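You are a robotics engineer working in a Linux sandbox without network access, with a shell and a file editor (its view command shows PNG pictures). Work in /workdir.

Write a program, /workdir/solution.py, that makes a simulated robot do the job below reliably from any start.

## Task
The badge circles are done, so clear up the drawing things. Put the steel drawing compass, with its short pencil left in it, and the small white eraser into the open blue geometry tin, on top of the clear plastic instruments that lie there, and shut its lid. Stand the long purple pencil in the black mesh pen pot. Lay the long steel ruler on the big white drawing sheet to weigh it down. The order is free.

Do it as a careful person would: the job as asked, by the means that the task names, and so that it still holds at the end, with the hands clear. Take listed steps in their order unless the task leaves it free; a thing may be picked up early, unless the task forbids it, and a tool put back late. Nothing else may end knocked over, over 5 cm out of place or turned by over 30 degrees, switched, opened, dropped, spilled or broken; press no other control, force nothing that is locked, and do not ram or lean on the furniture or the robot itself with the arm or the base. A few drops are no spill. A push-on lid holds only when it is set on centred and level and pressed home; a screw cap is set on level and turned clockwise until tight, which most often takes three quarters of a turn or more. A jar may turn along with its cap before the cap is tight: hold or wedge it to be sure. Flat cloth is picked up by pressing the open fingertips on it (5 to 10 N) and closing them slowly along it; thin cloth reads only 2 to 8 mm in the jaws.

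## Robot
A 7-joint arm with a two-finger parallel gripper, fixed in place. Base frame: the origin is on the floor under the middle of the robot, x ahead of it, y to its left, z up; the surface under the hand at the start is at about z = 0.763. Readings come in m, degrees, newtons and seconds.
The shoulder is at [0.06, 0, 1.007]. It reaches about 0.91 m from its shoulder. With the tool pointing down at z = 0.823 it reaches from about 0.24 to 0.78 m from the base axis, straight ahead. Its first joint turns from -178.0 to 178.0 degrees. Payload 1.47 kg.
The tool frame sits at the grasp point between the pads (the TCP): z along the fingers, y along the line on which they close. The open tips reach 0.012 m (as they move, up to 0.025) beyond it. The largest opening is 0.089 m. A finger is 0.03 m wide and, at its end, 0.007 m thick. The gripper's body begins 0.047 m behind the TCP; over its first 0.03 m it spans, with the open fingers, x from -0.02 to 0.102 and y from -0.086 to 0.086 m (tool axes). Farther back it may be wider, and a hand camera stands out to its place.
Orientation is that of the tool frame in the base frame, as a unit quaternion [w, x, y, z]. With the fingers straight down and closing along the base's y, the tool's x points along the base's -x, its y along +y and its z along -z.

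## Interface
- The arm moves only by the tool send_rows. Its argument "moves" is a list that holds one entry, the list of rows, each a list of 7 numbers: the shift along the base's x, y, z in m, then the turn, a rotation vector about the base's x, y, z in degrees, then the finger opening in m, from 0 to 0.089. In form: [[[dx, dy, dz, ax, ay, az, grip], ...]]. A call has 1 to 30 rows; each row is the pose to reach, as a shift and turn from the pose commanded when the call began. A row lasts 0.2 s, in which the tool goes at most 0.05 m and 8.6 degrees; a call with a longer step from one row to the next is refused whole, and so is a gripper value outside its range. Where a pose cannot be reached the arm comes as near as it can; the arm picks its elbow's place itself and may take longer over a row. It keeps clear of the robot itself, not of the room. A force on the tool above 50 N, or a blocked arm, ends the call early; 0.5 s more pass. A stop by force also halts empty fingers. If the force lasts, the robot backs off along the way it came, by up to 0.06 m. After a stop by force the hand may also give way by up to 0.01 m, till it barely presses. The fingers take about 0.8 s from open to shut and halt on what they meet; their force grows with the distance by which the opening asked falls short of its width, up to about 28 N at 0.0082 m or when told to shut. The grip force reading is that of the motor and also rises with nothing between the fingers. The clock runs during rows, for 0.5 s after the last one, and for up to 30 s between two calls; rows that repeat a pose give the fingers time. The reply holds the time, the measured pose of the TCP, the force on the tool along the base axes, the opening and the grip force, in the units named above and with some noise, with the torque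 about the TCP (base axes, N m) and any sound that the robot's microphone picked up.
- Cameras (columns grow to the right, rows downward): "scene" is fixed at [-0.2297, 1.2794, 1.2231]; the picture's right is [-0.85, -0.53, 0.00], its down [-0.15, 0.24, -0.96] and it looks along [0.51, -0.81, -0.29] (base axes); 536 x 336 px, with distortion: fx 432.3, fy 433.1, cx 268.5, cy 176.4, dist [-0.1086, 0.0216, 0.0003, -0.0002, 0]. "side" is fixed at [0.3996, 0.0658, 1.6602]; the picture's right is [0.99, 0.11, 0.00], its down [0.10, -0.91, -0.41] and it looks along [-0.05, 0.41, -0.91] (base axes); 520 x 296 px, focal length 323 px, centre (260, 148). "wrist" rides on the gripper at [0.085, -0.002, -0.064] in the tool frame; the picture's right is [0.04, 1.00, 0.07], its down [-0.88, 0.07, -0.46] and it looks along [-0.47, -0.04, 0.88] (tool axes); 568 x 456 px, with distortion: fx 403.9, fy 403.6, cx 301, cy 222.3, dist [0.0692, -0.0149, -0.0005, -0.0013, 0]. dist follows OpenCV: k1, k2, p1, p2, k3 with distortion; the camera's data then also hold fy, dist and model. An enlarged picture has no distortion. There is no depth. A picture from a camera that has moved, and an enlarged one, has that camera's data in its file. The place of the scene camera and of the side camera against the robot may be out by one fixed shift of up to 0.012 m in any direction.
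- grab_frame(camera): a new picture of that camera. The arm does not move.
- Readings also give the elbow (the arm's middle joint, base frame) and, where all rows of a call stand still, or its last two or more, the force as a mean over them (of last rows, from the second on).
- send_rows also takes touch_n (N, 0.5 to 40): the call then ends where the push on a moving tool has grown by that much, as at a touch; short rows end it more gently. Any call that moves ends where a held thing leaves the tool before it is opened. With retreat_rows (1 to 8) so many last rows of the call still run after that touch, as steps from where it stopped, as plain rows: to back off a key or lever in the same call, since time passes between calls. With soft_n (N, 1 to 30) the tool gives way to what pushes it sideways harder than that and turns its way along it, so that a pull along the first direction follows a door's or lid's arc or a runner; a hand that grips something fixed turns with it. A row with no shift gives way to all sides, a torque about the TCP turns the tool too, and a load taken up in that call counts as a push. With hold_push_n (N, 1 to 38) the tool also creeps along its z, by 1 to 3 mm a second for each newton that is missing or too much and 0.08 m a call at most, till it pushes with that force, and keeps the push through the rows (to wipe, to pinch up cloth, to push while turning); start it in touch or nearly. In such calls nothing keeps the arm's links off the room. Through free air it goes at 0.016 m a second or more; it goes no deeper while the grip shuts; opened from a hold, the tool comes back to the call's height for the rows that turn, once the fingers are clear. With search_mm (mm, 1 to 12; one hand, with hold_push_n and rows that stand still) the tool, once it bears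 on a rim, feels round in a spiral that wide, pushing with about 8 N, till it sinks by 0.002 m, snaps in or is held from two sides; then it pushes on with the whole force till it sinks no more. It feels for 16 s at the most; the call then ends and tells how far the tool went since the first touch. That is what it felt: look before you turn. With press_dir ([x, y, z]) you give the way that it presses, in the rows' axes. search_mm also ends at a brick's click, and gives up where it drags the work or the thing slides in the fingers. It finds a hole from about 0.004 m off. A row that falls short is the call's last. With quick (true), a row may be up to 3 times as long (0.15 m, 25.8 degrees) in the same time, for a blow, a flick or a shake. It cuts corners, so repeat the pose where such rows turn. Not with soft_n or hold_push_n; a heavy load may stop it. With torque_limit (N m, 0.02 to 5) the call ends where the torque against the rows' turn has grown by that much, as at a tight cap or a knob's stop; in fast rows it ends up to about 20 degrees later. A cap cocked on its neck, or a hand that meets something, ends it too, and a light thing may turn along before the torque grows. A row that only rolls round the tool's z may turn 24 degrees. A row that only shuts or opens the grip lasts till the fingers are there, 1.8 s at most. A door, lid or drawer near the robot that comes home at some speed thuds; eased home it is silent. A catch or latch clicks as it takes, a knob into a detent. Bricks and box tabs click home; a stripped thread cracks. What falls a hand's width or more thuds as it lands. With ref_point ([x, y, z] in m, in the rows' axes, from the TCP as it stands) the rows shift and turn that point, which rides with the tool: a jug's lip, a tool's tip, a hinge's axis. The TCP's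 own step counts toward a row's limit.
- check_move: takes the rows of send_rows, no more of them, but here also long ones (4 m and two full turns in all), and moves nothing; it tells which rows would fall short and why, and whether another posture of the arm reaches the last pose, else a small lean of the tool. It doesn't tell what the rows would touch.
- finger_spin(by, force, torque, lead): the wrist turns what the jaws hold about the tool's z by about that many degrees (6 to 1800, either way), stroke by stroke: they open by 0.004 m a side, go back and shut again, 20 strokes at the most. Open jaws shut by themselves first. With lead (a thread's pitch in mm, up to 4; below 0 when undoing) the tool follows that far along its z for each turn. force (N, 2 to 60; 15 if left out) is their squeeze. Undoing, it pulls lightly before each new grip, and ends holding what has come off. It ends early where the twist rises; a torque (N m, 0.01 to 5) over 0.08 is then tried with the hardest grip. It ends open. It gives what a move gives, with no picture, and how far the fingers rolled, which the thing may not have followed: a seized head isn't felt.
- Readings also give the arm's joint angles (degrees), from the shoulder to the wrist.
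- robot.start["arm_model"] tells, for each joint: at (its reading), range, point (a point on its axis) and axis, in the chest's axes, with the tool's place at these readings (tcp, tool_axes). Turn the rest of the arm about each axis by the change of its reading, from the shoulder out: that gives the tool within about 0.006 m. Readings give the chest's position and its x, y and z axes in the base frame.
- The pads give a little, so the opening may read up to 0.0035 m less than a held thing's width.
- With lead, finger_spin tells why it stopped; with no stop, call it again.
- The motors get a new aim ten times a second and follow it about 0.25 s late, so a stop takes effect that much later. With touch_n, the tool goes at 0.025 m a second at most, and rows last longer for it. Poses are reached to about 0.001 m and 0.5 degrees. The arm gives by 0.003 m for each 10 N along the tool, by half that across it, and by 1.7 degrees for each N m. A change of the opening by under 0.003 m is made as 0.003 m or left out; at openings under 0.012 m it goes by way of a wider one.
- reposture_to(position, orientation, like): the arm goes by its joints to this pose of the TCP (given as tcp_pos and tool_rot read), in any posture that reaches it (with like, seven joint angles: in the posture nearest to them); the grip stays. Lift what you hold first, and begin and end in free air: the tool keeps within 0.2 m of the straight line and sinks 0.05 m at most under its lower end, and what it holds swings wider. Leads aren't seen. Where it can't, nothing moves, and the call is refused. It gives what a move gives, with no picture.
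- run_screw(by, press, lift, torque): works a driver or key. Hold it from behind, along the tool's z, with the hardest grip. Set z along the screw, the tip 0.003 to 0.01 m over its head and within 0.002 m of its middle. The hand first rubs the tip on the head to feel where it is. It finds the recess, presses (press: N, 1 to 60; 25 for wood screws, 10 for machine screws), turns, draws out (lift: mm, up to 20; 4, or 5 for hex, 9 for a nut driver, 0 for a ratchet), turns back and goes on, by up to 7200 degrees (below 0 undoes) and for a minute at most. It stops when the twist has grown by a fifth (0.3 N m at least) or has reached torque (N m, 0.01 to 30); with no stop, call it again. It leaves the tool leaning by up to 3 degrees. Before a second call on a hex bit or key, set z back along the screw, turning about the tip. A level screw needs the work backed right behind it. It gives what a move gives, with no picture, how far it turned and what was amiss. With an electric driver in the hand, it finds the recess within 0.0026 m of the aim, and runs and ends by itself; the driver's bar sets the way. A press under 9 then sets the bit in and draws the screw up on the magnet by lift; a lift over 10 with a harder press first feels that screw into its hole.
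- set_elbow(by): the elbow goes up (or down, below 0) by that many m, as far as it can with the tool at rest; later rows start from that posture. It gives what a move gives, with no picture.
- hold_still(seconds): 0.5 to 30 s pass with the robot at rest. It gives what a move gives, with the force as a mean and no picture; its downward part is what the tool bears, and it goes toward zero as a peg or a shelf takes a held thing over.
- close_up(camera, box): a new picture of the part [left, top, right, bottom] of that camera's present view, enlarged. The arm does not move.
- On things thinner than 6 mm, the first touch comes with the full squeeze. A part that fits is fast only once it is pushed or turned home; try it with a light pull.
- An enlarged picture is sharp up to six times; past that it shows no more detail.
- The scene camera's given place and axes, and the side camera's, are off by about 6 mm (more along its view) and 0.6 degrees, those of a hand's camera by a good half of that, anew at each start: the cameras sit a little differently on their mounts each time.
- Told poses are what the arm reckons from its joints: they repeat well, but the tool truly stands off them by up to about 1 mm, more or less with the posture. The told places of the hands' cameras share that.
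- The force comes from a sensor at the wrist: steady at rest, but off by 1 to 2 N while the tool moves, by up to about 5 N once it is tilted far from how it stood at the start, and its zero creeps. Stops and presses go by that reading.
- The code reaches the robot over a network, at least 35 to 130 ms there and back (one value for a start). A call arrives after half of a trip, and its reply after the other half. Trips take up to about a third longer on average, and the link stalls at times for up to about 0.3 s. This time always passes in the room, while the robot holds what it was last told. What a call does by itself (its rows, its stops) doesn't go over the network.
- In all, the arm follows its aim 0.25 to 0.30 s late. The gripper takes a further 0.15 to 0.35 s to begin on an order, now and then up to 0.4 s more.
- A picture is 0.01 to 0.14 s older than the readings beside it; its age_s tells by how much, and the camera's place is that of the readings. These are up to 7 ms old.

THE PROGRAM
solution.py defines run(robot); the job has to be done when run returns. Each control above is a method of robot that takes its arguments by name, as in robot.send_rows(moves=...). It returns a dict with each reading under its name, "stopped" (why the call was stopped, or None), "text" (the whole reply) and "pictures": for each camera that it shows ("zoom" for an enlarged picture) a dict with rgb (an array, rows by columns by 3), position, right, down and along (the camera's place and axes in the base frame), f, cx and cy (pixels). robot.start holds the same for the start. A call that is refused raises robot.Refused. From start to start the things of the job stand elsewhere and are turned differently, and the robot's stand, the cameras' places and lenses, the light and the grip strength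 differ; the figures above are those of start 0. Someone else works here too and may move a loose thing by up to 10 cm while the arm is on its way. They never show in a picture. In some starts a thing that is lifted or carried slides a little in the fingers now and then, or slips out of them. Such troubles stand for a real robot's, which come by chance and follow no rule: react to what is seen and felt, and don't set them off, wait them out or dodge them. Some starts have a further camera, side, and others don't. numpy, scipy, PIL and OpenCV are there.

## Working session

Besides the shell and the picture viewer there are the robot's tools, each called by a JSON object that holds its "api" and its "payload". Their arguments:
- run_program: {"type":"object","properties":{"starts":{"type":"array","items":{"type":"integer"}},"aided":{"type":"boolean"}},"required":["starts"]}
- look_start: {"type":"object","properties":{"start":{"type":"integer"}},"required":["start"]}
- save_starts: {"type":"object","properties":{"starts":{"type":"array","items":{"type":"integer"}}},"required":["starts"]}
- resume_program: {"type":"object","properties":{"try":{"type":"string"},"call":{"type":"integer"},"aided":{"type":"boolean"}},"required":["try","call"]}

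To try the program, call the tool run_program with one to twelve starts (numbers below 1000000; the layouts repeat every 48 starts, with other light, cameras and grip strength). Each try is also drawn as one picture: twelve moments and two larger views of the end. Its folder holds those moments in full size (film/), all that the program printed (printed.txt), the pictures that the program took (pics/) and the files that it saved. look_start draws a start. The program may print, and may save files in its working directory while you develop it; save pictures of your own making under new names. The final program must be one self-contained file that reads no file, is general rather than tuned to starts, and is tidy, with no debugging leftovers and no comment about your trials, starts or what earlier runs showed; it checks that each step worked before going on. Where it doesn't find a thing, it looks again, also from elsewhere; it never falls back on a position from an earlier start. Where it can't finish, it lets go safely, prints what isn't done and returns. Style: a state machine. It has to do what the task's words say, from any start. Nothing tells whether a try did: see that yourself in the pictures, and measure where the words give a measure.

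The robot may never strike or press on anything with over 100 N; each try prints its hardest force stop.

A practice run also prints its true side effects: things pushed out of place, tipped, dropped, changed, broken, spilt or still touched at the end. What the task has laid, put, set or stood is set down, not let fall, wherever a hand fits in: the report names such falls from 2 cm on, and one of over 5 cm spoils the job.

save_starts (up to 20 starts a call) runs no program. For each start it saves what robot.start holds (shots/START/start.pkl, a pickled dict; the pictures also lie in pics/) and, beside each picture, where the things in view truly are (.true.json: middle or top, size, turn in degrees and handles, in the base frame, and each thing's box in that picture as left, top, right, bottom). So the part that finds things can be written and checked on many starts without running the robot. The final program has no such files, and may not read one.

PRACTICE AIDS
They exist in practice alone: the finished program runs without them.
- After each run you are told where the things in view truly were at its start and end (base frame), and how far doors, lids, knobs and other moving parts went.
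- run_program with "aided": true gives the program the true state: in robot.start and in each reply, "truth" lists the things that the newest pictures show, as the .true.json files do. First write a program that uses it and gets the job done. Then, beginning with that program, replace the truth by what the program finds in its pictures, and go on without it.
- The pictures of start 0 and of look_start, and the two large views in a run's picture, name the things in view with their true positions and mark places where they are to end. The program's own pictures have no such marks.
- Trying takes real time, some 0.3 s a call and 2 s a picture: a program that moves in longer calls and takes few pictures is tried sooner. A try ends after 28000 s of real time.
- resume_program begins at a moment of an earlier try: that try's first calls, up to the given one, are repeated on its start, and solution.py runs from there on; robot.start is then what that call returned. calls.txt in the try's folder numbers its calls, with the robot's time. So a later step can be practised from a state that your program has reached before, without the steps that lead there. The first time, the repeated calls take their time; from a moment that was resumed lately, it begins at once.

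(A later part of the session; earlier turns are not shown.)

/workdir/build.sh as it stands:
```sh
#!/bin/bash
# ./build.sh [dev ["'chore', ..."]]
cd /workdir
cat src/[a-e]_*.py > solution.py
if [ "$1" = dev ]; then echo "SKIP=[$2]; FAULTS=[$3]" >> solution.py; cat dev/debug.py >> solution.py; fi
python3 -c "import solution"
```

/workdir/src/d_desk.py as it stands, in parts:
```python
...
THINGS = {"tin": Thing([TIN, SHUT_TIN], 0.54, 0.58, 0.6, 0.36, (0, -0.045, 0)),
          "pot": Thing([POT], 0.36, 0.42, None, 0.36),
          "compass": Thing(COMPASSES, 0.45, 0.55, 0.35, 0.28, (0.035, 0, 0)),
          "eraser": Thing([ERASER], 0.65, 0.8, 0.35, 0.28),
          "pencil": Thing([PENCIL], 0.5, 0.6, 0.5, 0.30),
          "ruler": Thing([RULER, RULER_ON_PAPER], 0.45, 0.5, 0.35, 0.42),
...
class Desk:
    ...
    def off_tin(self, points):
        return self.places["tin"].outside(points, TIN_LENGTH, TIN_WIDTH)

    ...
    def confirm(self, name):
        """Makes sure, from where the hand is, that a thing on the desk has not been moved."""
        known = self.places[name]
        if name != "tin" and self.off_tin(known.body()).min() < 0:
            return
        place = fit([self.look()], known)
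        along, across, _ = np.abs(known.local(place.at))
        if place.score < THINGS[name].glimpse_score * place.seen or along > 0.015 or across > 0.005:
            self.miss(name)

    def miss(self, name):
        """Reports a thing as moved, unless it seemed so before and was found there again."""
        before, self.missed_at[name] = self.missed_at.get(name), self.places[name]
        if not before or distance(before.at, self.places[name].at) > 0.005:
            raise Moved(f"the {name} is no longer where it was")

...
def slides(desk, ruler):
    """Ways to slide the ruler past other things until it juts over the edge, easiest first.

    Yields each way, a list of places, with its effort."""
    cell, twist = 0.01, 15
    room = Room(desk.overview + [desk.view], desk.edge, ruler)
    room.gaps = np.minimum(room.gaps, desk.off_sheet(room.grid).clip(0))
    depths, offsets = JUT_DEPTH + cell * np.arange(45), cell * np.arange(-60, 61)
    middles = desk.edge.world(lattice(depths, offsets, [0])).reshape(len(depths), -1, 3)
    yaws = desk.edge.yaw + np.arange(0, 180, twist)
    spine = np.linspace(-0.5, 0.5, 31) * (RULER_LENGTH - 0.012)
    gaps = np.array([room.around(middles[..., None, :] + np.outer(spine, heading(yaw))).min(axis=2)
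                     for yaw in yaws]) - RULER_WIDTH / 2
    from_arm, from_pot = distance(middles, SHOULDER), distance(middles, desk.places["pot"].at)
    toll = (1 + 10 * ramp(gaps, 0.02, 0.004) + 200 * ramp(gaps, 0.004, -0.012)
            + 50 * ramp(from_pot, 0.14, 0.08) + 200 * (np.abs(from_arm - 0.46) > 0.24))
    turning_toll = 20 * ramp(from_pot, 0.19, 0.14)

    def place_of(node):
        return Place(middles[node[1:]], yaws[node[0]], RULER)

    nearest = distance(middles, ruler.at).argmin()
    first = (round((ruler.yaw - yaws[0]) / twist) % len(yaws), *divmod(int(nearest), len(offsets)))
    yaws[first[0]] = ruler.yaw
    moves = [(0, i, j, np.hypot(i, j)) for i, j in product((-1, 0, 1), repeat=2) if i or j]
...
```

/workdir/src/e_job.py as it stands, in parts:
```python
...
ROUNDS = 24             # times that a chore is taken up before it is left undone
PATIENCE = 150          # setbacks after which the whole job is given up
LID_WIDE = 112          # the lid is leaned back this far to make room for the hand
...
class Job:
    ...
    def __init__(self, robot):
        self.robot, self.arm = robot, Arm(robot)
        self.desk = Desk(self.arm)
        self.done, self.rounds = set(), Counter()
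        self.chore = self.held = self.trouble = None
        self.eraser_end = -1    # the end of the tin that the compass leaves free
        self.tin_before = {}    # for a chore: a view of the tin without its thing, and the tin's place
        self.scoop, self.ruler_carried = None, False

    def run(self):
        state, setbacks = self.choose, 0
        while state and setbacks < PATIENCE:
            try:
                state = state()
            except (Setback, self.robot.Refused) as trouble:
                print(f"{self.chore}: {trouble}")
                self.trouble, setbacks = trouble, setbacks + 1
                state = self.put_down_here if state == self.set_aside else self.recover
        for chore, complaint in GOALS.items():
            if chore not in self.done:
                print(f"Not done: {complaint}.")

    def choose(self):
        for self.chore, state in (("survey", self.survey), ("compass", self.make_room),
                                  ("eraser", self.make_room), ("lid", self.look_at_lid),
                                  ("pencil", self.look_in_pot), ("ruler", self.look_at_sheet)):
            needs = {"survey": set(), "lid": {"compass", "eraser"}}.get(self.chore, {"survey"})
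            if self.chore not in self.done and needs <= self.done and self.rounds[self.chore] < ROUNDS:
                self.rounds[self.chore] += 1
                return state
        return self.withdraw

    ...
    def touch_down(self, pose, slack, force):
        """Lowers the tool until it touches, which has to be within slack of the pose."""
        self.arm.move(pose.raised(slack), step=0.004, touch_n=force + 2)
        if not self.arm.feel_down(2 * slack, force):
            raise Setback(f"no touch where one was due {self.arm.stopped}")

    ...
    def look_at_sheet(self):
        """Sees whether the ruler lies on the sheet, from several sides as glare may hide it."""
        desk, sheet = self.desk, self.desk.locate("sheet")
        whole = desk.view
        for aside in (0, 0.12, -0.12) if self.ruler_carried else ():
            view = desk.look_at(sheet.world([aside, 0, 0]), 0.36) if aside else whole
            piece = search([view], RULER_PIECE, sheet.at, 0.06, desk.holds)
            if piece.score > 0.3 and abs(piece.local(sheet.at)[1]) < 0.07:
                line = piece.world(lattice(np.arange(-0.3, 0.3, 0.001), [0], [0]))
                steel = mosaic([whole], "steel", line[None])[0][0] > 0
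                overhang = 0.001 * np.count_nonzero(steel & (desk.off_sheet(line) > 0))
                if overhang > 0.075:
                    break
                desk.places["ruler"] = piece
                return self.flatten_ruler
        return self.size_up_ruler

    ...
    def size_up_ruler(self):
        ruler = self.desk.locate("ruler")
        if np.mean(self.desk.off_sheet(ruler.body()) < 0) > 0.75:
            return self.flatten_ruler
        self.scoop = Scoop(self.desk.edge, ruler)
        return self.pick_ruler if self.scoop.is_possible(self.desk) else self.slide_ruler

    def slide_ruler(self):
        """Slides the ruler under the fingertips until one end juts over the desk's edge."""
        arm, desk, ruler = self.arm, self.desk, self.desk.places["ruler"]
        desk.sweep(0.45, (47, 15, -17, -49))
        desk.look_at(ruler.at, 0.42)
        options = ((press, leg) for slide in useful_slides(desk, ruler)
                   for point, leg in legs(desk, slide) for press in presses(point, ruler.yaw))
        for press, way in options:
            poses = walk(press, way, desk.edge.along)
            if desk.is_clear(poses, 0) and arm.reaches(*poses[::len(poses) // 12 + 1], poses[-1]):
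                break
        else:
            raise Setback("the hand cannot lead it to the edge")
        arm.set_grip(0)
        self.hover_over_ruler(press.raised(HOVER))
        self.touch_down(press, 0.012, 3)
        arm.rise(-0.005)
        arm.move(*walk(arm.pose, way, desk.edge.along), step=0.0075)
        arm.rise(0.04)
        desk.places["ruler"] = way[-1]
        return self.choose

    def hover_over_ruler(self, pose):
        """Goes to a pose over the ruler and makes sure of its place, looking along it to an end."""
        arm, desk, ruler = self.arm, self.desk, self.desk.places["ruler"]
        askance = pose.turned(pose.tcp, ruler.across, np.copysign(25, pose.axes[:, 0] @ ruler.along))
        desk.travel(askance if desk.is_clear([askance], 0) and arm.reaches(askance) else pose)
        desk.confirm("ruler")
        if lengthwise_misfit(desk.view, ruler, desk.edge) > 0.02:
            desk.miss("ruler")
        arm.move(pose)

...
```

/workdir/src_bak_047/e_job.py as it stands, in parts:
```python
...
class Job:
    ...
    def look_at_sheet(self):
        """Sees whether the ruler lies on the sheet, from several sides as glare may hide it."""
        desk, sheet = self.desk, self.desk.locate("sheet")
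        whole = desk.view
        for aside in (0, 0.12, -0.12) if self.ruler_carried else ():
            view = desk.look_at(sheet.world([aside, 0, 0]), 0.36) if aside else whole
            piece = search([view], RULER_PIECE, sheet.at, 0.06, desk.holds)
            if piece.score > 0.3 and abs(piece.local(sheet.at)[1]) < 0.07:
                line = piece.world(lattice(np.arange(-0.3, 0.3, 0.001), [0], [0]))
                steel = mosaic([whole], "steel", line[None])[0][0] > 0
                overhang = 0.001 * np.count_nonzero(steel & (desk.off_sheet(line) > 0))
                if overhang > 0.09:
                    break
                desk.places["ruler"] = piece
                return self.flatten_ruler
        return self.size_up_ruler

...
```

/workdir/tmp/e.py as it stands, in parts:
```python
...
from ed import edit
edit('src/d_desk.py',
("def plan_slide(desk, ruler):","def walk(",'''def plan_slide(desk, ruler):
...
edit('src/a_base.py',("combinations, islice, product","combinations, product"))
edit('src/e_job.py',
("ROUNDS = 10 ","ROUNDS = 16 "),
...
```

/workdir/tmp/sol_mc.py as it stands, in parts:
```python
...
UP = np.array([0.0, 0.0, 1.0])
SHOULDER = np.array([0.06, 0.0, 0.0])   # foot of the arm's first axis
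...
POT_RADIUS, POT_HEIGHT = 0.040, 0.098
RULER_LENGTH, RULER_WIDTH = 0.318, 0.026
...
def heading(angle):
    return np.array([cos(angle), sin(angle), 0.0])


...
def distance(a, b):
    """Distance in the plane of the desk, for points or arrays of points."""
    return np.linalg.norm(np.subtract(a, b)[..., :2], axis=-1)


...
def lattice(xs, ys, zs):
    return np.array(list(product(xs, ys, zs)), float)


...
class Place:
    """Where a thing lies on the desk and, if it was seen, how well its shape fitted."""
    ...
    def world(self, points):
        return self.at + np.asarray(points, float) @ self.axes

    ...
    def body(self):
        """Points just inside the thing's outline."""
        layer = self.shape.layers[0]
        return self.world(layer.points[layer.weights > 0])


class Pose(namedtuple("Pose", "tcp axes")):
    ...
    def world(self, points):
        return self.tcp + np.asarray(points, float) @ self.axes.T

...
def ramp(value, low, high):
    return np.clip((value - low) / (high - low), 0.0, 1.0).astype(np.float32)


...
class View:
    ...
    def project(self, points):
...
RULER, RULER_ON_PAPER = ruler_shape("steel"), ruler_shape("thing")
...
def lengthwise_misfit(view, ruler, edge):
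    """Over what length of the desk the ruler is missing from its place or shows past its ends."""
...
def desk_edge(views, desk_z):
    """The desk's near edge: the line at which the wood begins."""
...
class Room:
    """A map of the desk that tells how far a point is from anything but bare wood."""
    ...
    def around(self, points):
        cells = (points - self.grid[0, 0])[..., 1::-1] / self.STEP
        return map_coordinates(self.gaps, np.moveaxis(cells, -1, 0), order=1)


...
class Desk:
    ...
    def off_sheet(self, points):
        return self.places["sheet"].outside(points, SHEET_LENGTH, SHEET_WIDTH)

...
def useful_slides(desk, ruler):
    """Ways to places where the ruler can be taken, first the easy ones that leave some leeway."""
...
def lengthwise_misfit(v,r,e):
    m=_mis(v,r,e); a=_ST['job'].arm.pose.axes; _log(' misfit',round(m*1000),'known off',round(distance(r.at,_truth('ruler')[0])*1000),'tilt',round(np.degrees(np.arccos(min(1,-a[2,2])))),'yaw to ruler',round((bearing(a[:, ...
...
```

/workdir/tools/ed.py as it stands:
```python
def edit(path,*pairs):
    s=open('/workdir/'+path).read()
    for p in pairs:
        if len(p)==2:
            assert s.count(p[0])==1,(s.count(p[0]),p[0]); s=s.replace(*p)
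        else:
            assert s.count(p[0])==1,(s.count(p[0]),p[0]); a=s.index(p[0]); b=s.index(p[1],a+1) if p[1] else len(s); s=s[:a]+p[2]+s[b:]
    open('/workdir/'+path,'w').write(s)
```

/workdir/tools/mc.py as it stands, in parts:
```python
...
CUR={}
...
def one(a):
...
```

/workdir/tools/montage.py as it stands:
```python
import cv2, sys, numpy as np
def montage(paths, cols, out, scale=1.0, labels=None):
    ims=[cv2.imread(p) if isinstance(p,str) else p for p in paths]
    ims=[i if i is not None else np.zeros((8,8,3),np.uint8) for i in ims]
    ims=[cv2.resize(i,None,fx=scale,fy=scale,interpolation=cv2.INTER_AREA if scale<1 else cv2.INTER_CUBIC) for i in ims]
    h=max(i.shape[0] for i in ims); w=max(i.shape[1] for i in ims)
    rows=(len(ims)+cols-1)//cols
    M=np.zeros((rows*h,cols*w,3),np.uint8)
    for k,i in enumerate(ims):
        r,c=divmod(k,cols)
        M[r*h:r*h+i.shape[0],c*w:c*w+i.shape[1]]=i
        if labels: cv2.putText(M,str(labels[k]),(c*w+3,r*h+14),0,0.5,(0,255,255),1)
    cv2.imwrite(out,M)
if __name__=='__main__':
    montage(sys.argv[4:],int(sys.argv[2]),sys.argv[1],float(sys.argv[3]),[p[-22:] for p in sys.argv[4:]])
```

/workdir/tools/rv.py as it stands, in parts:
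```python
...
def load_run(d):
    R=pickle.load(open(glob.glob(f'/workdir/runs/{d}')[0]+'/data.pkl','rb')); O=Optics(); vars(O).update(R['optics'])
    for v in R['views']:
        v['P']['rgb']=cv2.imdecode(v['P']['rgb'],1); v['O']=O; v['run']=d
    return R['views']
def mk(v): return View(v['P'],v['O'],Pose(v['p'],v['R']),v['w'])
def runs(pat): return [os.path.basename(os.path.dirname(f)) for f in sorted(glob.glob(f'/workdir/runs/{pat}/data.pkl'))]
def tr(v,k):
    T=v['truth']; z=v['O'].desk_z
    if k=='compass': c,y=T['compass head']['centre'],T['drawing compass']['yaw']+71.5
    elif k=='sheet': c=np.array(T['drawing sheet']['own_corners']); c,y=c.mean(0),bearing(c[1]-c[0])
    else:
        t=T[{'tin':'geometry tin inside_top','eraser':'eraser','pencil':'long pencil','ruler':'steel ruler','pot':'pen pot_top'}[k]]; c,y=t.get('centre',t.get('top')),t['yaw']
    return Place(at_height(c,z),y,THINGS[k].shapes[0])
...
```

```bash
cd /workdir; sed -n '/STATE look_at_sheet/,$p' runs/049_start291/log.txt | cut -c1-190 | head -64; cat tmp/mc_slip.txt | cut -c1-420; grep -v '   \. ' runs/049_start271/log.txt | sed -n 8,22p
```

```text
[142 298s] STATE look_at_sheet ruler
[142 298s]  overview sheet at [0.3297 0.7385] yaw 139 err 1.2mm -0d score 0.86 seen 0.94
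[143 303s]    . send_rows 13  [0.3, 0.6567, 1.1101] w 0.0888 f [-0.2, 0.0, -0.3]   q [82, 23, -15, 76, 8, 52, -5]  
[144 304s]    . reposture_to 0  [0.3, 0.6559, 1.1106] w 0.0888 f [-0.2, -0.1, -0.2]   q [71, 22, -1, 76, 1, 52, -1]  
[145 306s]    . send_rows 2  [0.2999, 0.656, 1.1102] w 0.0888 f [-0.3, 0.0, -0.2]   q [71, 22, -1, 76, 1, 52, -1]  
[146 306s]  seek look_at_sheet sheet at [0.3294 0.7378] yaw 139 err 0.5mm -0d score 0.93 seen 1.00
[146 306s] STATE size_up_ruler ruler
[146 306s]  overview ruler at [0.2238 0.4028] yaw 144 err 0.8mm 0d score 0.81 seen 1.00
[147 312s]    . send_rows 15  [0.218, 0.3638, 1.0919] w 0.0888 f [-0.4, 0.1, 0.0]   q [68, -38, -1, 140, -2, 50, 1]  
[148 314s]    . send_rows 2  [0.2181, 0.3641, 1.092] w 0.0888 f [-0.2, 0.2, -0.1]   q [68, -38, -1, 140, -2, 50, 1]  
[149 314s]  seek size_up_ruler ruler at [0.2237 0.4023] yaw 144 err 0.4mm 0d score 0.86 seen 1.00
[149 314s] STATE slide_ruler ruler
[150 318s]    . send_rows 12  [0.0099, 0.3716, 1.2221] w 0.0888 f [-0.2, -0.2, -0.2]   q [85, -37, 8, 118, 8, 72, -6]  
[151 319s]    . send_rows 2  [0.0103, 0.3716, 1.2218] w 0.0888 f [-0.1, -0.1, -0.2]   q [85, -38, 8, 118, 8, 72, -6]  
[153 322s]    . send_rows 11  [0.2143, 0.3416, 1.2217] w 0.0888 f [-0.1, 0.0, -0.3]   q [70, -37, -3, 118, -2, 71, 2]  
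[154 323s]    . send_rows 2  [0.2143, 0.3416, 1.2217] w 0.0888 f [-0.1, -0.1, -0.4]   q [70, -37, -2, 118, -3, 71, 2]  
[156 326s]    . send_rows 11  [0.3726, 0.2073, 1.2221] w 0.0888 f [-0.2, 0.1, -0.3]   q [54, -38, -12, 117, -12, 72, 10]  
[157 327s]    . reposture_to 0  [0.3726, 0.2079, 1.2218] w 0.0888 f [-0.1, 0.1, -0.2]   q [33, -37, 0, 118, 1, 71, -1]  
[158 328s]    . send_rows 2  [0.3725, 0.2077, 1.2222] w 0.0888 f [0.1, 0.0, -0.1]   q [33, -37, 0, 118, 1, 71, -1]  
[160 331s]    . send_rows 11  [0.4342, 0.0108, 1.2219] w 0.0888 f [-0.2, 0.3, 0.0]   q [16, -38, -8, 118, -9, 72, 7]  
[161 332s]    . send_rows 2  [0.4341, 0.011, 1.2217] w 0.0888 f [-0.1, 0.2, 0.0]   q [16, -38, -8, 118, -9, 72, 7]  
[163 337s]    . send_rows 19  [0.1954, 0.333, 1.0921] w 0.0888 f [0.3, 0.0, -0.2]   q [54, -47, 10, 144, 12, 54, -10]  
[164 338s]    . reposture_to 0  [0.1955, 0.3328, 1.0925] w 0.0888 f [0.2, 0.1, -0.3]   q [66, -46, 1, 144, 1, 54, -1]  
[165 339s]    . send_rows 2  [0.1955, 0.3327, 1.0926] w 0.0888 f [0.3, 0.1, -0.4]   q [66, -46, 1, 144, 1, 54, -1]  
[170 344s]    . send_rows 1  [0.1955, 0.3328, 1.0922] w 0.0 f [0.2, 0.1, -0.3]   q [66, -46, 1, 144, 1, 54, -1]  
[172 348s]    . send_rows 13  [0.2238, 0.4021, 0.8282] w 0.0 f [0.1, 0.1, -0.2]   q [59, 14, 19, 126, -33, 57, 24]  
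[173 349s]    . send_rows 2  [0.2238, 0.4018, 0.8283] w 0.0 f [0.1, 0.2, -0.3]   q [59, 13, 19, 126, -33, 57, 24]  
[174 349s]  confirm ruler at [0.2236 0.4022] yaw 144 err 0.4mm 0d score 0.54 seen 0.59 known off 0
[174 349s]  misfit 0 known off 0 tilt 25 yaw to ruler 110
[175 350s]    . send_rows 4  [0.2232, 0.4028, 0.8286] w 0.0 f [0.5, -0.3, -0.6]   q [47, 6, 21, 135, -4, 39, -6]  
[176 352s]    . send_rows 7 5 [0.2237, 0.4021, 0.8042] w 0.0 f [0.1, 0.3, -0.4]   q [47, 10, 20, 136, -6, 35, -4]  
[177 356s]    . send_rows 25 3 [0.224, 0.4028, 0.7936] w 0.0 f [0.2, -0.1, 0.3]   q [48, 12, 20, 136, -8, 34, -4] stopped in row 14: the force on the tool changed by as much as was ask 
[178 357s]    . send_rows 1  [0.2243, 0.4033, 0.7933] w 0.0 f [-1.4, -1.9, 9.6]   q [48, 12, 20, 136, -8, 33, -3]  
[179 363s]    . send_rows 30  [0.2576, 0.4153, 0.7934] w 0.0 f [-2.9, 0.2, 8.2]   q [52, 15, 12, 131, -5, 35, 37]  
[180 366s]    . send_rows 11  [0.2037, 0.3852, 0.7934] w 0.0 f [3.4, -0.1, 7.5]   q [56, 8, 14, 141, -4, 32, 51]  
[181 368s]    . send_rows 5  [0.2011, 0.3824, 0.8288] w 0.0 f [0.2, 0.1, -0.1]   q [55, 2, 15, 140, -1, 38, 48]  
[181 368s] STATE choose ruler
[181 368s] STATE look_at_sheet ruler
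[182 368s] MOVED steel ruler [-0.216 -0.106 -0.723] now [-0.027, 0.181, 0.009] tcp [0.2994, 0.6562, 1.1099] last seen at call 181
[182 373s]    . send_rows 19  [0.2994, 0.6562, 1.1099] w 0.0888 f [0.3, 0.1, -0.2]   q [56, 23, 18, 76, -10, 52, 6]  ['heard: thud']
[183 375s]    . reposture_to 0  [0.3004, 0.6557, 1.1111] w 0.0888 f [0.4, 0.1, -0.1]   q [71, 22, -1, 76, 1, 52, 0]  
[184 376s]    . send_rows 2  [0.2999, 0.6559, 1.1107] w 0.0888 f [0.2, 0.2, -0.3]   q [71, 22, -1, 76, 0, 52, 0]  
[185 376s]  seek look_at_sheet sheet at [0.3296 0.7377] yaw 139 err 0.6mm -0d score 0.93 seen 1.00
[185 376s] STATE size_up_ruler ruler
[186 380s]    . send_rows 15  [0.2133, 0.3685, 1.091] w 0.0888 f [0.1, -0.1, -0.3]   q [69, -37, -1, 140, -1, 49, 1]  
[187 381s]    . send_rows 2  [0.2133, 0.3686, 1.0913] w 0.0888 f [0.3, 0.0, -0.3]   q [69, -37, -1, 140, -1, 49, 1]  
[188 381s]  seek size_up_ruler ruler at [0.3197 0.4259] yaw 73 err 424.5mm 43d score 0.17 seen 1.00
[189 384s]    . send_rows 5  [0.1654, 0.3858, 1.092] w 0.0888 f [0.4, -0.1, -0.4]   q [73, -37, 2, 139, 1, 50, -1]  
[190 385s]    . send_rows 2  [0.1657, 0.3857, 1.092] w 0.0888 f [0.4, 0.0, -0.4]   q [73, -37, 2, 139, 2, 50, -1]  
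[191 385s]  seek size_up_ruler ruler at [0.2832 0.4455] yaw 57 err 407.7mm 27d score 0.16 seen 1.00
[192 388s]    . send_rows 7  [0.2625, 0.352, 1.0923] w 0.0888 f [0.2, -0.1, -0.2]   q [64, -36, -4, 139, -3, 49, 2]  
[193 389s]    . send_rows 2  [0.2622, 0.3518, 1.0923] w 0.0888 f [0.1, -0.2, -0.3]   q [65, -36, -4, 139, -3, 49, 2]  
[194 389s]  seek size_up_ruler ruler at [0.2872 0.437 ] yaw 60 err 405.2mm 30d score 0.19 seen 1.00
[195 394s]    . send_rows 14  [0.1004, 0.5434, 1.2213] w 0.0888 f [0.3, 0.2, -0.3]   q [76, -5, 9, 92, 1, 66, -1]  
[196 395s]    . send_rows 2  [0.1008, 0.5432, 1.2214] w 0.0888 f [0.3, 0.0, -0.2]   q [76, -6, 9, 92, 1, 66, -1]  
[198 398s]    . send_rows 12  [0.3274, 0.4749, 1.222] w 0.0888 f [0.2, 0.0, -0.3]   q [62, -6, -1, 92, 0, 65, 0]  
[199 399s]    . send_rows 2  [0.3271, 0.4751, 1.222] w 0.0888 f [0.3, 0.0, -0.2]   q [62, -6, -1, 92, 0, 65, 0]  
[201 402s]    . send_rows 12  [0.5034, 0.317, 1.2224] w 0.0888 f [0.1, 0.1, -0.1]   q [48, -5, -12, 91, -1, 67, 1]  
[202 403s]    . send_rows 2  [0.5031, 0.3174, 1.2224] w 0.0888 f [0.2, 0.2, 0.0]   q [48, -5, -12, 91, -1, 67, 1]  
[204 407s]    . send_rows 12  [0.5953, 0.1013, 1.2212] w 0.0888 f [0.4, 0.1, -0.2]   q [43, -6, -29, 91, -4, 66, 3]  
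[205 408s]    . reposture_to 0  [0.5953, 0.1007, 1.2219] w 0.0888 f [0.6, -0.2, -0.4]   q [11, -5, -1, 92, 0, 66, 0]  
[206 409s]    . send_rows 2  [0.5954, 0.1006, 1.2221] w 0.0888 f [0.3, -0.1, -0.2]   q [12, -5, -1, 92, 0, 66, 0]  
[207 409s]  overview ruler at [0.1983 0.8484] yaw 165 err 704.4mm -45d score 0.23 seen 1.00
[208 419s]    . send_rows 30  [0.2284, 0.6851, 1.0936] w 0.0888 f [0.7, 0.3, 0.4]   q [52, 20, 29, 90, -17, 34, 10]  
[(1, 22), (2, 47), (3, 41), (4, 20), (5, 2), (99, 6)] bumps 10
67 6700 99 [(262, 243, 150)] [0.17  0.202]
109 10900 99 [(334, 280, 75)] [0.174 0.355]
147 14700 99 [(318, 124, 28)] [0.154 0.388]
148 14800 99 [(357, 226, 14)] [0.083 0.262]
162 16200 99 [(274, 223, 52)] [0.157 0.219]
210 21000 99 [(253, 198, 101)] [0.156 0.221]
121 12100 5 [(337, 250, 40), (262, 299, 40), 'bump-14', (264, 322, 42), 'bump-18', (254, 344, 75), (171, 441, 106), (60, 450, 136)] [0.129 0.257]
25 2500 4 [(256, 209, 33), 'bump-6', (170, 163, 34), (131, 164, 35), (97, 124, 36), (28, 90, 37)] [0.129 0.257]
72 7200 4 [(348, 312, 149), 'bump-14', (275, 291, 150), (193, 289, 149), (113, 291, 147), (37, 296, 147)] [0.119 0.445]
197 19700 5 [(347, 262, 94), (261, 262, 94), (249, 179, 93), (241, 100, 94), (172, -2, 134), (34, 1, 149)] [0.174 0.223]
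119 11900 3 [(342, 79, 29), (331, -3, 28), 'bump-26', (332, -81, 29), 'bump-17', (28, -390, 27)] [0.178 0.146]
157 15700 3 [(284, 281, 54), (213, 268, 52), 'bump-4', (149, 227, 50), (31, 183, 47)] [0.174 0.355]
[30 70s] STATE tick_off survey
[30 70s] STATE choose survey
[30 70s] STATE make_room compass
[34 81s]  seek make_room tin at [0.483  0.2069] yaw 107 err 0.9mm 0d score 0.90 seen 1.00
[34 81s]  lid 104 104.1
[37 86s]  confirm tin at [0.4766 0.2049] yaw 104 err 6.5mm -3d score 0.62 seen 0.81 known off 1
[37 86s] PRINT compass: the tin is no longer where it was
[37 86s] STATE recover compass
[38 87s] STATE choose compass
[38 87s] STATE make_room compass
[42 91s]  seek make_room tin at [0.4829 0.2068] yaw 107 err 0.8mm 0d score 0.91 seen 1.00
[42 91s]  lid 104 104.1
[45 96s]  confirm tin at [0.4776 0.2051] yaw 104 err 5.4mm -3d score 0.64 seen 0.81 known off 1
[51 106s]  seek make_room tin at [0.4833 0.2068] yaw 107 err 0.9mm 0d score 0.90 seen 1.00
[51 106s]  lid 111 110.5
```

```bash
cd /workdir; grep "survey z" runs/049_start291/log.txt runs/*_start3/log.txt runs/*_start51/log.txt runs/*_start99/log.txt runs/*_start147/log.txt runs/*_start195/log.txt runs/*_start243/log.txt; cat tools/rv.py; cat > /tmp/v.py <<'EOF'
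import sys; sys.path.insert(0,'/workdir/tools')
from rv import *
V=load_run('049_start291'); z=V[0]['O'].desk_z
e=desk_edge([mk(v) for v in V[2:6]],z); e0=desk_edge([mk(v) for v in V[0:2]],z)
print(e.at@e.along,e.yaw,e.score,e0.at@e0.along,e0.yaw,e0.score)
W=[v for v in V if 150<=v['n']<=174]
e1=desk_edge([mk(v) for v in W[:4]],z); print(e1.at@e1.along,e1.yaw,e1.score)
ims=[]
for v in V[1:6]+W[1:3]+W[4:6]:
    w=mk(v); im=np.ascontiguousarray(w.rgb[...,::-1])
    for p in w.project(e.world(lattice([0],np.arange(-.7,.7,.02),[0]))): cv2.circle(im,tuple(int(x) for x in p),2,(0,255,0),-1)
    ims.append(im)
montage(ims,3,'/workdir/tmp/m.png',0.9)
EOF
python3 /tmp/v.py
```

```text
runs/049_start291/log.txt:[30 71s]  survey z 0.7683 0.769 [ 0.8296  0.038  -1.5828] [-0.1212  0.1048 -0.173 ] [0.9677 1.0309 1.0014] edge 0.39200000000000024 50.65456773551914
runs/017_start3/log.txt:[22 52s]  survey z 0.7628 0.763 [-3.8002 -2.023   3.9042] [-0.199   0.0356 -0.5823] [0.9508 1.0039 1.0453] edge 0.3920000000000002 50.78032379208754
runs/021_start51/log.txt:[22 53s]  survey z 0.756 0.756 [ 1.8065  0.5194 -6.1282] [ 0.0756 -0.1859  0.2807] [0.9761 1.0147 1.0092] edge 0.39100000000000024 50.672297149324976
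runs/022_start51/log.txt:[22 52s]  survey z 0.756 0.756 [ 2.0704  0.4895 -6.2014] [ 0.0781 -0.1534  0.3219] [0.9761 1.0147 1.0092] edge 0.39100000000000024 50.65684813916747
runs/026_start99/log.txt:[23 52s]  survey z 0.769 0.77 [ 6.352  -3.2    -3.0651] [ 0.2388  0.1646 -0.2749] [0.9924 1.0061 1.0015] edge 0.39200000000000024 50.81333339128089
runs/031_start147/log.txt:[22 51s]  survey z 0.7581 0.759 [-3.1796 -3.737  -5.074 ] [-0.1603 -0.2973  0.2771] [1.0072 0.991  1.0018] edge 0.3910000000000003 50.70170438906829
runs/040_start195/log.txt:[30 66s]  survey z 0.7564 0.756 [ 1.2746 -1.2131  2.4532] [0.0901 0.0164 0.3583] [0.906 1.002 1.092] edge 0.39200000000000024 50.74511780136707
runs/044_start243/log.txt:[30 69s]  survey z 0.7613 0.762 [-1.5624  0.3931 -0.2447] [-0.391  -0.4814  0.7308] [1.0182 0.9939 0.9879] edge 0.39200000000000024 50.584465250031656
"""views of a dev run"""
import pickle,glob,sys,os
sys.path.insert(0,'/workdir/tools')
from montage import montage
for f in sorted(glob.glob('/workdir/src/[a-e]_*.py')): exec(open(f).read())
np.set_printoptions(precision=3,suppress=True,linewidth=190)
def load_run(d):
    R=pickle.load(open(glob.glob(f'/workdir/runs/{d}')[0]+'/data.pkl','rb')); O=Optics(); vars(O).update(R['optics'])
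    for v in R['views']:
        v['P']['rgb']=cv2.imdecode(v['P']['rgb'],1); v['O']=O; v['run']=d
    return R['views']
def mk(v): return View(v['P'],v['O'],Pose(v['p'],v['R']),v['w'])
def runs(pat): return [os.path.basename(os.path.dirname(f)) for f in sorted(glob.glob(f'/workdir/runs/{pat}/data.pkl'))]
def tr(v,k):
    T=v['truth']; z=v['O'].desk_z
    if k=='compass': c,y=T['compass head']['centre'],T['drawing compass']['yaw']+71.5
    elif k=='sheet': c=np.array(T['drawing sheet']['own_corners']); c,y=c.mean(0),bearing(c[1]-c[0])
    else:
        t=T[{'tin':'geometry tin inside_top','eraser':'eraser','pencil':'long pencil','ruler':'steel ruler','pot':'pen pot_top'}[k]]; c,y=t.get('centre',t.get('top')),t['yaw']
    return Place(at_height(c,z),y,THINGS[k].shapes[0])
def bgr(v): return np.ascontiguousarray(v['P']['rgb'][...,::-1])
def cueim(V,c): return cv2.cvtColor((V.cue(c)[...,0]*127+128).astype(np.uint8),cv2.COLOR_GRAY2BGR)
if __name__=='__main__':
    V=load_run(sys.argv[1])
    if len(sys.argv)==2: print([(v['n'],v['tag'],v['sub']) for v in V])
    else:
        ims=[];lab=[]
        for a in sys.argv[2:]:
            n,*c=a.split(':'); v=min(V,key=lambda v:abs(v['n']-int(n))); ims.append(cueim(mk(v),c[0]) if c else bgr(v)); lab.append(f"{v['n']} {v['tag']} {v['sub']}")
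        montage(ims,min(3,len(ims)),'/workdir/tmp/m.png',0.85 if len(ims)>2 else 1,lab)
0.39200000000000024 50.65456773551914 0.6914654 0.3920000000000002 50.81016349071212 0.38390186
0.3920000000000002 50.658234919139424 0.61735404
```

View /workdir/tmp/m.png

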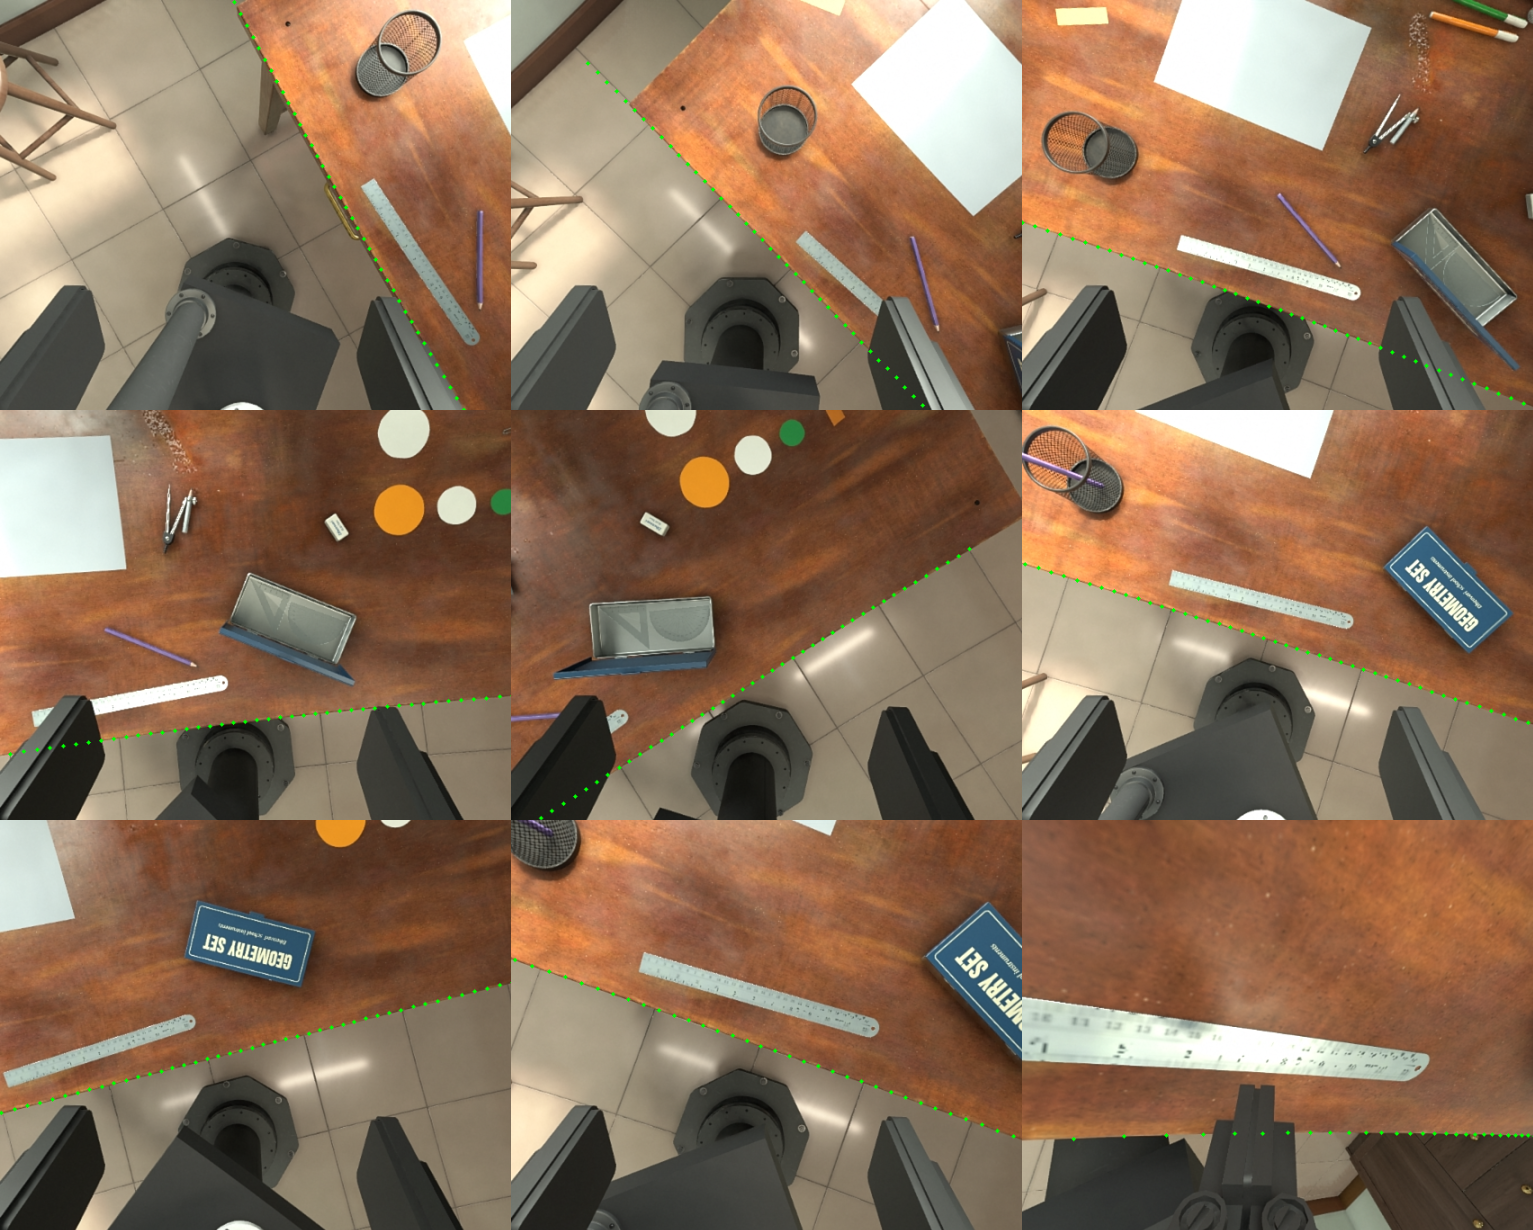

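```bash
cd /workdir; cat > solution.py <<'EOF'
def run(robot):
    for t in robot.start.get('truth',[]):
        if 'ruler' in t['name']: print(t['centre'],t['yaw'],robot.start['tcp_pos'])
    robot.grab_frame(camera='wrist')
EOF
```

```text
(no output)
```

{"api": "resume_program", "payload": {"try": "049_start291", "call": 178, "aided": true}}

```text
start 291: the program ran to its end; ended at 357 s after 1 calls; force stops 0; side effects: ruler is still touched; picture: runs/050_start291/film.png
truly, at the start (base frame, m): drawing compass middle [0.496, 0.553, 0.774], turned -41.0 degrees; geometry tin inside top [0.506, 0.307, 0.77], turned 112.0 degrees; eraser middle [0.664, 0.36, 0.774], turned 79.0 degrees; geometry tin lid middle [0.459, 0.288, 0.838], turned to 95.2 degrees (shut 0.0, open 115.0); long pencil middle [0.308, 0.438, 0.772], turned -69.0 degrees; pen pot top [0.045, 0.668, 0.772], turned -71.0 degrees; steel ruler middle [0.224, 0.402, 0.769], turned -36.0 degrees; drawing sheet middle [0.329, 0.737, 0.769], its own corners [[0.148, 0.755, 0.769], [0.373, 0.561, 0.769], [0.51, 0.72, 0.769], [0.285, 0.914, 0.769]], 100% lying open; pen pot middle [0.045, 0.668, 0.817], turned -71.0 degrees; left table drawer middle [0.22, 0.591, 0.674], slid to 0.0 (shut 0.0, open 0.3)
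truly, at the end (base frame, m): drawing compass middle [0.52, 0.294, 0.777], turned 40.0 degrees; geometry tin inside top [0.507, 0.306, 0.77], turned 112.0 degrees; eraser middle [0.484, 0.366, 0.777], turned 22.0 degrees; geometry tin lid middle [0.51, 0.307, 0.791], turned to -0.0 degrees (shut 0.0, open 115.0); long pencil middle [0.022, 0.675, 0.849], turned 160.0 degrees; pen pot top [0.045, 0.668, 0.772], turned -71.0 degrees; steel ruler middle [0.303, 0.359, 0.769], turned -36.0 degrees; drawing sheet middle [0.329, 0.737, 0.769], its own corners [[0.148, 0.755, 0.769], [0.373, 0.561, 0.769], [0.51, 0.72, 0.769], [0.285, 0.914, 0.769]], 100% lying open; left table drawer middle [0.22, 0.591, 0.674], slid to 0.0 (shut 0.0, open 0.3); set square middle [0.487, 0.355, 0.771], turned 112.0 degrees; geometry tin middle [0.507, 0.306, 0.779], turned 112.0 degrees; compass needle leg middle [0.5, 0.286, 0.775], turned to 23.6 degrees (shut 6.0, open 90.0); short pencil middle [0.523, 0.312, 0.777], turned 115.0 degrees; pen pot middle [0.045, 0.668, 0.817], turned -71.0 degrees; protractor middle [0.522, 0.27, 0.771], turned 114.0 degrees; compass head middle [0.523, 0.254, 0.777], turned to 11.8 degrees (shut 0.0, open 48.0)
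truly, parts that move: geometry tin lid turns from 0 (shut) to 115 (open) degrees: 95.2 at the start, -0 to 110.5 on the way, -0 at the end; left table drawer slides from 0 (shut) to 300 (open) mm: 0 at the start, 0 to 0 on the way, 0 at the end; right table drawer slides from 0 (shut) to 300 (open) mm: 0 at the start, 0 to 0 on the way, 0 at the end; compass head turns from 0 (shut) to 48 (open) degrees: 11.8 at the start, 11.8 to 11.8 on the way, 11.8 at the end; compass needle leg turns from 6 (shut) to 90 (open) degrees: 23.6 at the start, 23.6 to 23.6 on the way, 23.6 at the end
[0.303, 0.359, 0.769] -36.0 [0.2241, 0.4033, 0.7933]
```

```bash
cd /workdir; cat > /tmp/v.py <<'EOF'
import sys; sys.path.insert(0,'/workdir/tools')
from rv import *
out=[]
for d in runs('04[3-9]*'):
    V=load_run(d); 
    W=[v for v in V if v['tag']=='pick_ruler']
    if not W: continue
    l=[x for x in open(f'/workdir/runs/{d}/log.txt') if 'survey z' in x][0].split(); e=Place(heading(float(l[-1]))*float(l[-2])+UP*V[0]['O'].desk_z,float(l[-1]))
    for v in W:
        r=Place(*v['known']['ruler'],RULER); out.append((round(lengthwise_misfit(mk(v),r,e)*1000),round(distance(r.at,tr(v,'ruler').at)*1000),d,v['n']))
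print(len(out),sorted(out,reverse=True)[:10])
EOF
python3 /tmp/v.py
cat > /tmp/w.py <<'EOF'
import os,sys; os.environ['SLIP']='0.75'; sys.path.insert(0,'/workdir/tools')
import mc; from mc import *
ims=[]
for s in (67,109,147,148,162,210):
    o=one((s,s*100,0)); d=CUR['d']; x,y,a=o[3][0]; r=Place(d.edge.world([x/1000,y/1000,0]),a+d.edge.yaw,RULER)
    room=Room([],d.edge); im=cv2.cvtColor(np.clip(room.gaps/0.05*100+110*(room.gaps>0)+40,0,250).astype(np.uint8),cv2.COLOR_GRAY2BGR)
    px=lambda p: tuple(int(x) for x in ((p-room.grid[0,0])[:2]/room.STEP))
    cv2.line(im,px(d.edge.world([0,-.7,0])),px(d.edge.world([0,.7,0])),(0,0,0)); cv2.circle(im,px(SHOULDER),int(0.7/0.003),(0,200,200))
    way=next(useful_slides(d,r))
    for p,c in [(p,(255,150,0)) for p in way[::4]]+[(way[0],(0,160,0))]: cv2.line(im,px(p.world([-.159,0,0])),px(p.world([.159,0,0])),c,1 if c[0] else 8)
    ims.append(im[::-1].copy()); print(s,np.mean(d.off_sheet(r.body())<0).round(2),d.off_sheet(r.at).round(3))
montage(ims,3,'/workdir/tmp/m.png',0.9)
EOF
timeout 500 python3 /tmp/w.py
```

```text
65 [(0, 2, '049_start289', 204), (0, 2, '047_start270', 198), (0, 2, '046_start254', 251), (0, 2, '046_start252', 196), (0, 2, '044_start240', 211), (0, 1, '049_start294', 234), (0, 1, '049_start293', 189), (0, 1, '049_start290', 216), (0, 1, '049_start288', 205), (0, 1, '049_start273', 253)]
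67 0.43 0.022
109 0.71 -0.05
147 0.63 -0.037
148 0.66 -0.073
162 0.35 0.011
210 0.11 0.03
```

View /workdir/tmp/m.png

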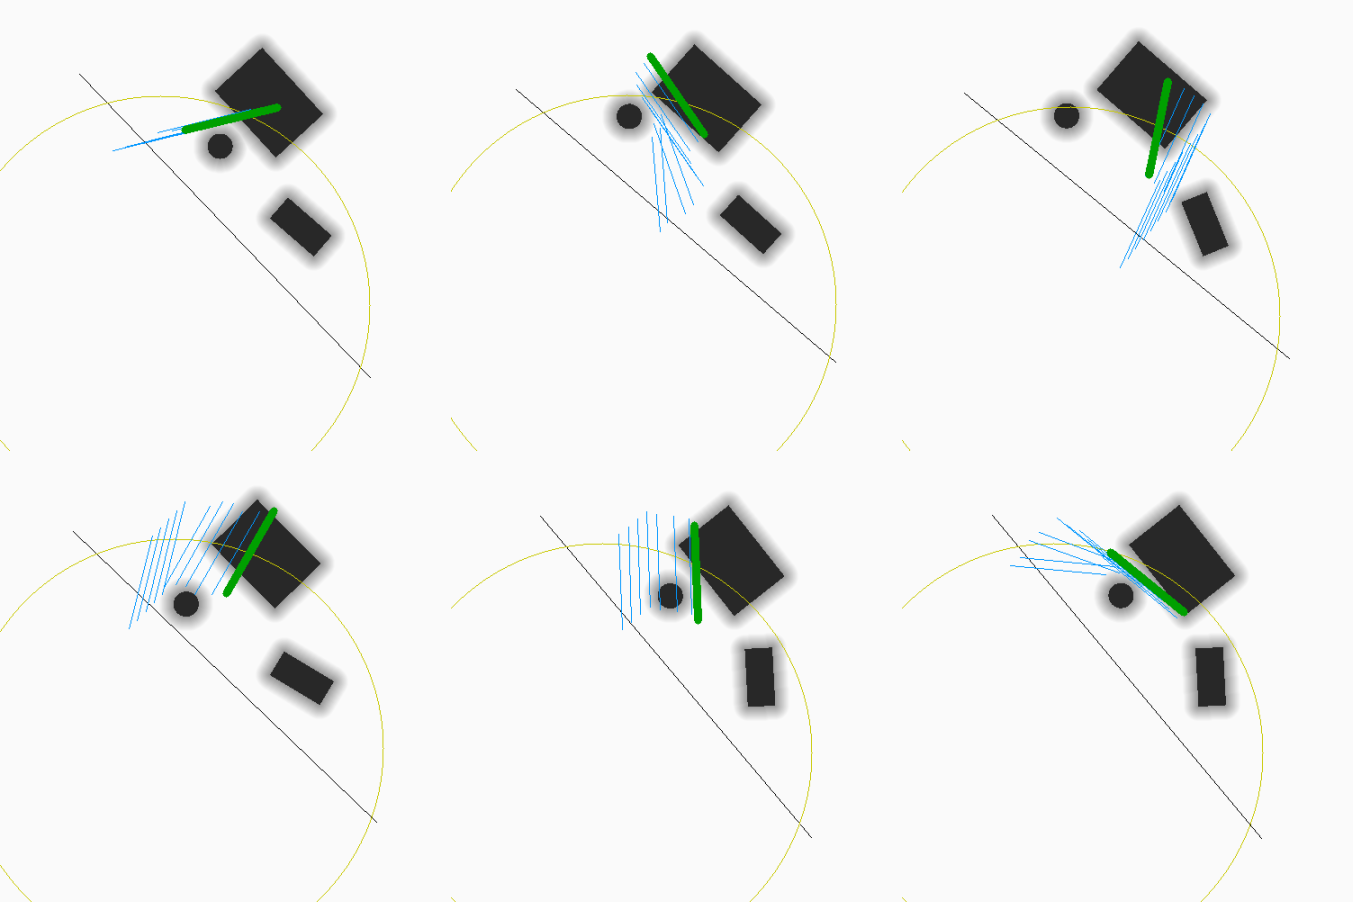

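```bash
cd /workdir; cat > /tmp/e1.py <<'EOF'
import sys; sys.path.insert(0,'/workdir/tools')
from ed import edit
edit('src/d_desk.py',
("    room = Room(desk.overview + [desk.view], desk.edge, ruler)\n    room.gaps = np.minimum(room.gaps, desk.off_sheet(room.grid).clip(0))\n",
 "    room, pot = Room(desk.overview + [desk.view], desk.edge, ruler), desk.places[\"pot\"].at\n"),
("    gaps = np.array([room.around(", "    turning_toll", '''    spines = np.array([middles[..., None, :] + np.outer(spine, heading(yaw)) for yaw in yaws])
    gaps = np.minimum(room.around(spines), desk.off_sheet(spines)).min(axis=3) - RULER_WIDTH / 2
    rams = np.minimum(distance(spines, pot) - POT_RADIUS, desk.off_tin(spines)).min(axis=3) < 0.01
    from_arm, from_pot = distance(middles, SHOULDER), distance(middles, pot)
    toll = (1 + 10 * ramp(gaps, 0.02, 0.004) + 200 * ramp(gaps, 0.004, -0.012) + 1000 * rams
            + 50 * ramp(from_pot, 0.14, 0.08) + 200 * (np.abs(from_arm - 0.46) > 0.24))
'''),
("        if place.score < THINGS[name].glimpse_score * place.seen or along > 0.015 or across > 0.005:\n            self.miss(name)\n",
'''        is_faint = place.score < THINGS[name].glimpse_score * place.seen
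        is_slid = name == "ruler" and lengthwise_misfit(self.view, known, self.edge) > 0.02
        if is_faint or is_slid or along > 0.015 or across > 0.005:
            self.miss(name)
'''))
edit('src/e_job.py',
("< 0) > 0.75:", "< 0) > 0.65:"),
("overhang > 0.075:", "overhang > 0.09:"),
("        self.touch_down(press, 0.012, 3)\n", "        self.touch_down(press, 0.012, 3)\n        desk.confirm(\"ruler\")\n"),
("        if lengthwise_misfit(desk.view, ruler, desk.edge) > 0.02:\n            desk.miss(\"ruler\")\n", ""),
("PATIENCE = 150          # setbacks after which the whole job is given up", "PATIENCE = 10           # setbacks after which it is left undone"),
("        self.done, self.rounds = set(), Counter()\n", "        self.done, self.rounds, self.setbacks = set(), Counter(), Counter()\n"),
("        state, setbacks = self.choose, 0\n        while state and setbacks < PATIENCE:", "        state = self.choose\n        while state and self.setbacks[self.chore] < 2 * PATIENCE:"),
("                self.trouble, setbacks = trouble, setbacks + 1\n", "                self.trouble = trouble\n                self.setbacks[self.chore] += 1\n"),
("            if self.chore not in self.done and needs <= self.done and self.rounds[self.chore] < ROUNDS:\n",
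 "            is_open = self.rounds[self.chore] < ROUNDS and self.setbacks[self.chore] < PATIENCE\n            if is_open and self.chore not in self.done and needs <= self.done:\n"))
EOF
python3 /tmp/e1.py && ./build.sh dev; grep -c PRINT runs/04*/log.txt | sort -t: -k2 -n -r | head -8
```

```text
runs/042_start210/log.txt:43
runs/049_start291/log.txt:24
runs/043_start218/log.txt:17
runs/047_start270/log.txt:16
runs/042_start211/log.txt:16
runs/041_start198/log.txt:16
runs/040_start159/log.txt:4
runs/047_start259/log.txt:2
```

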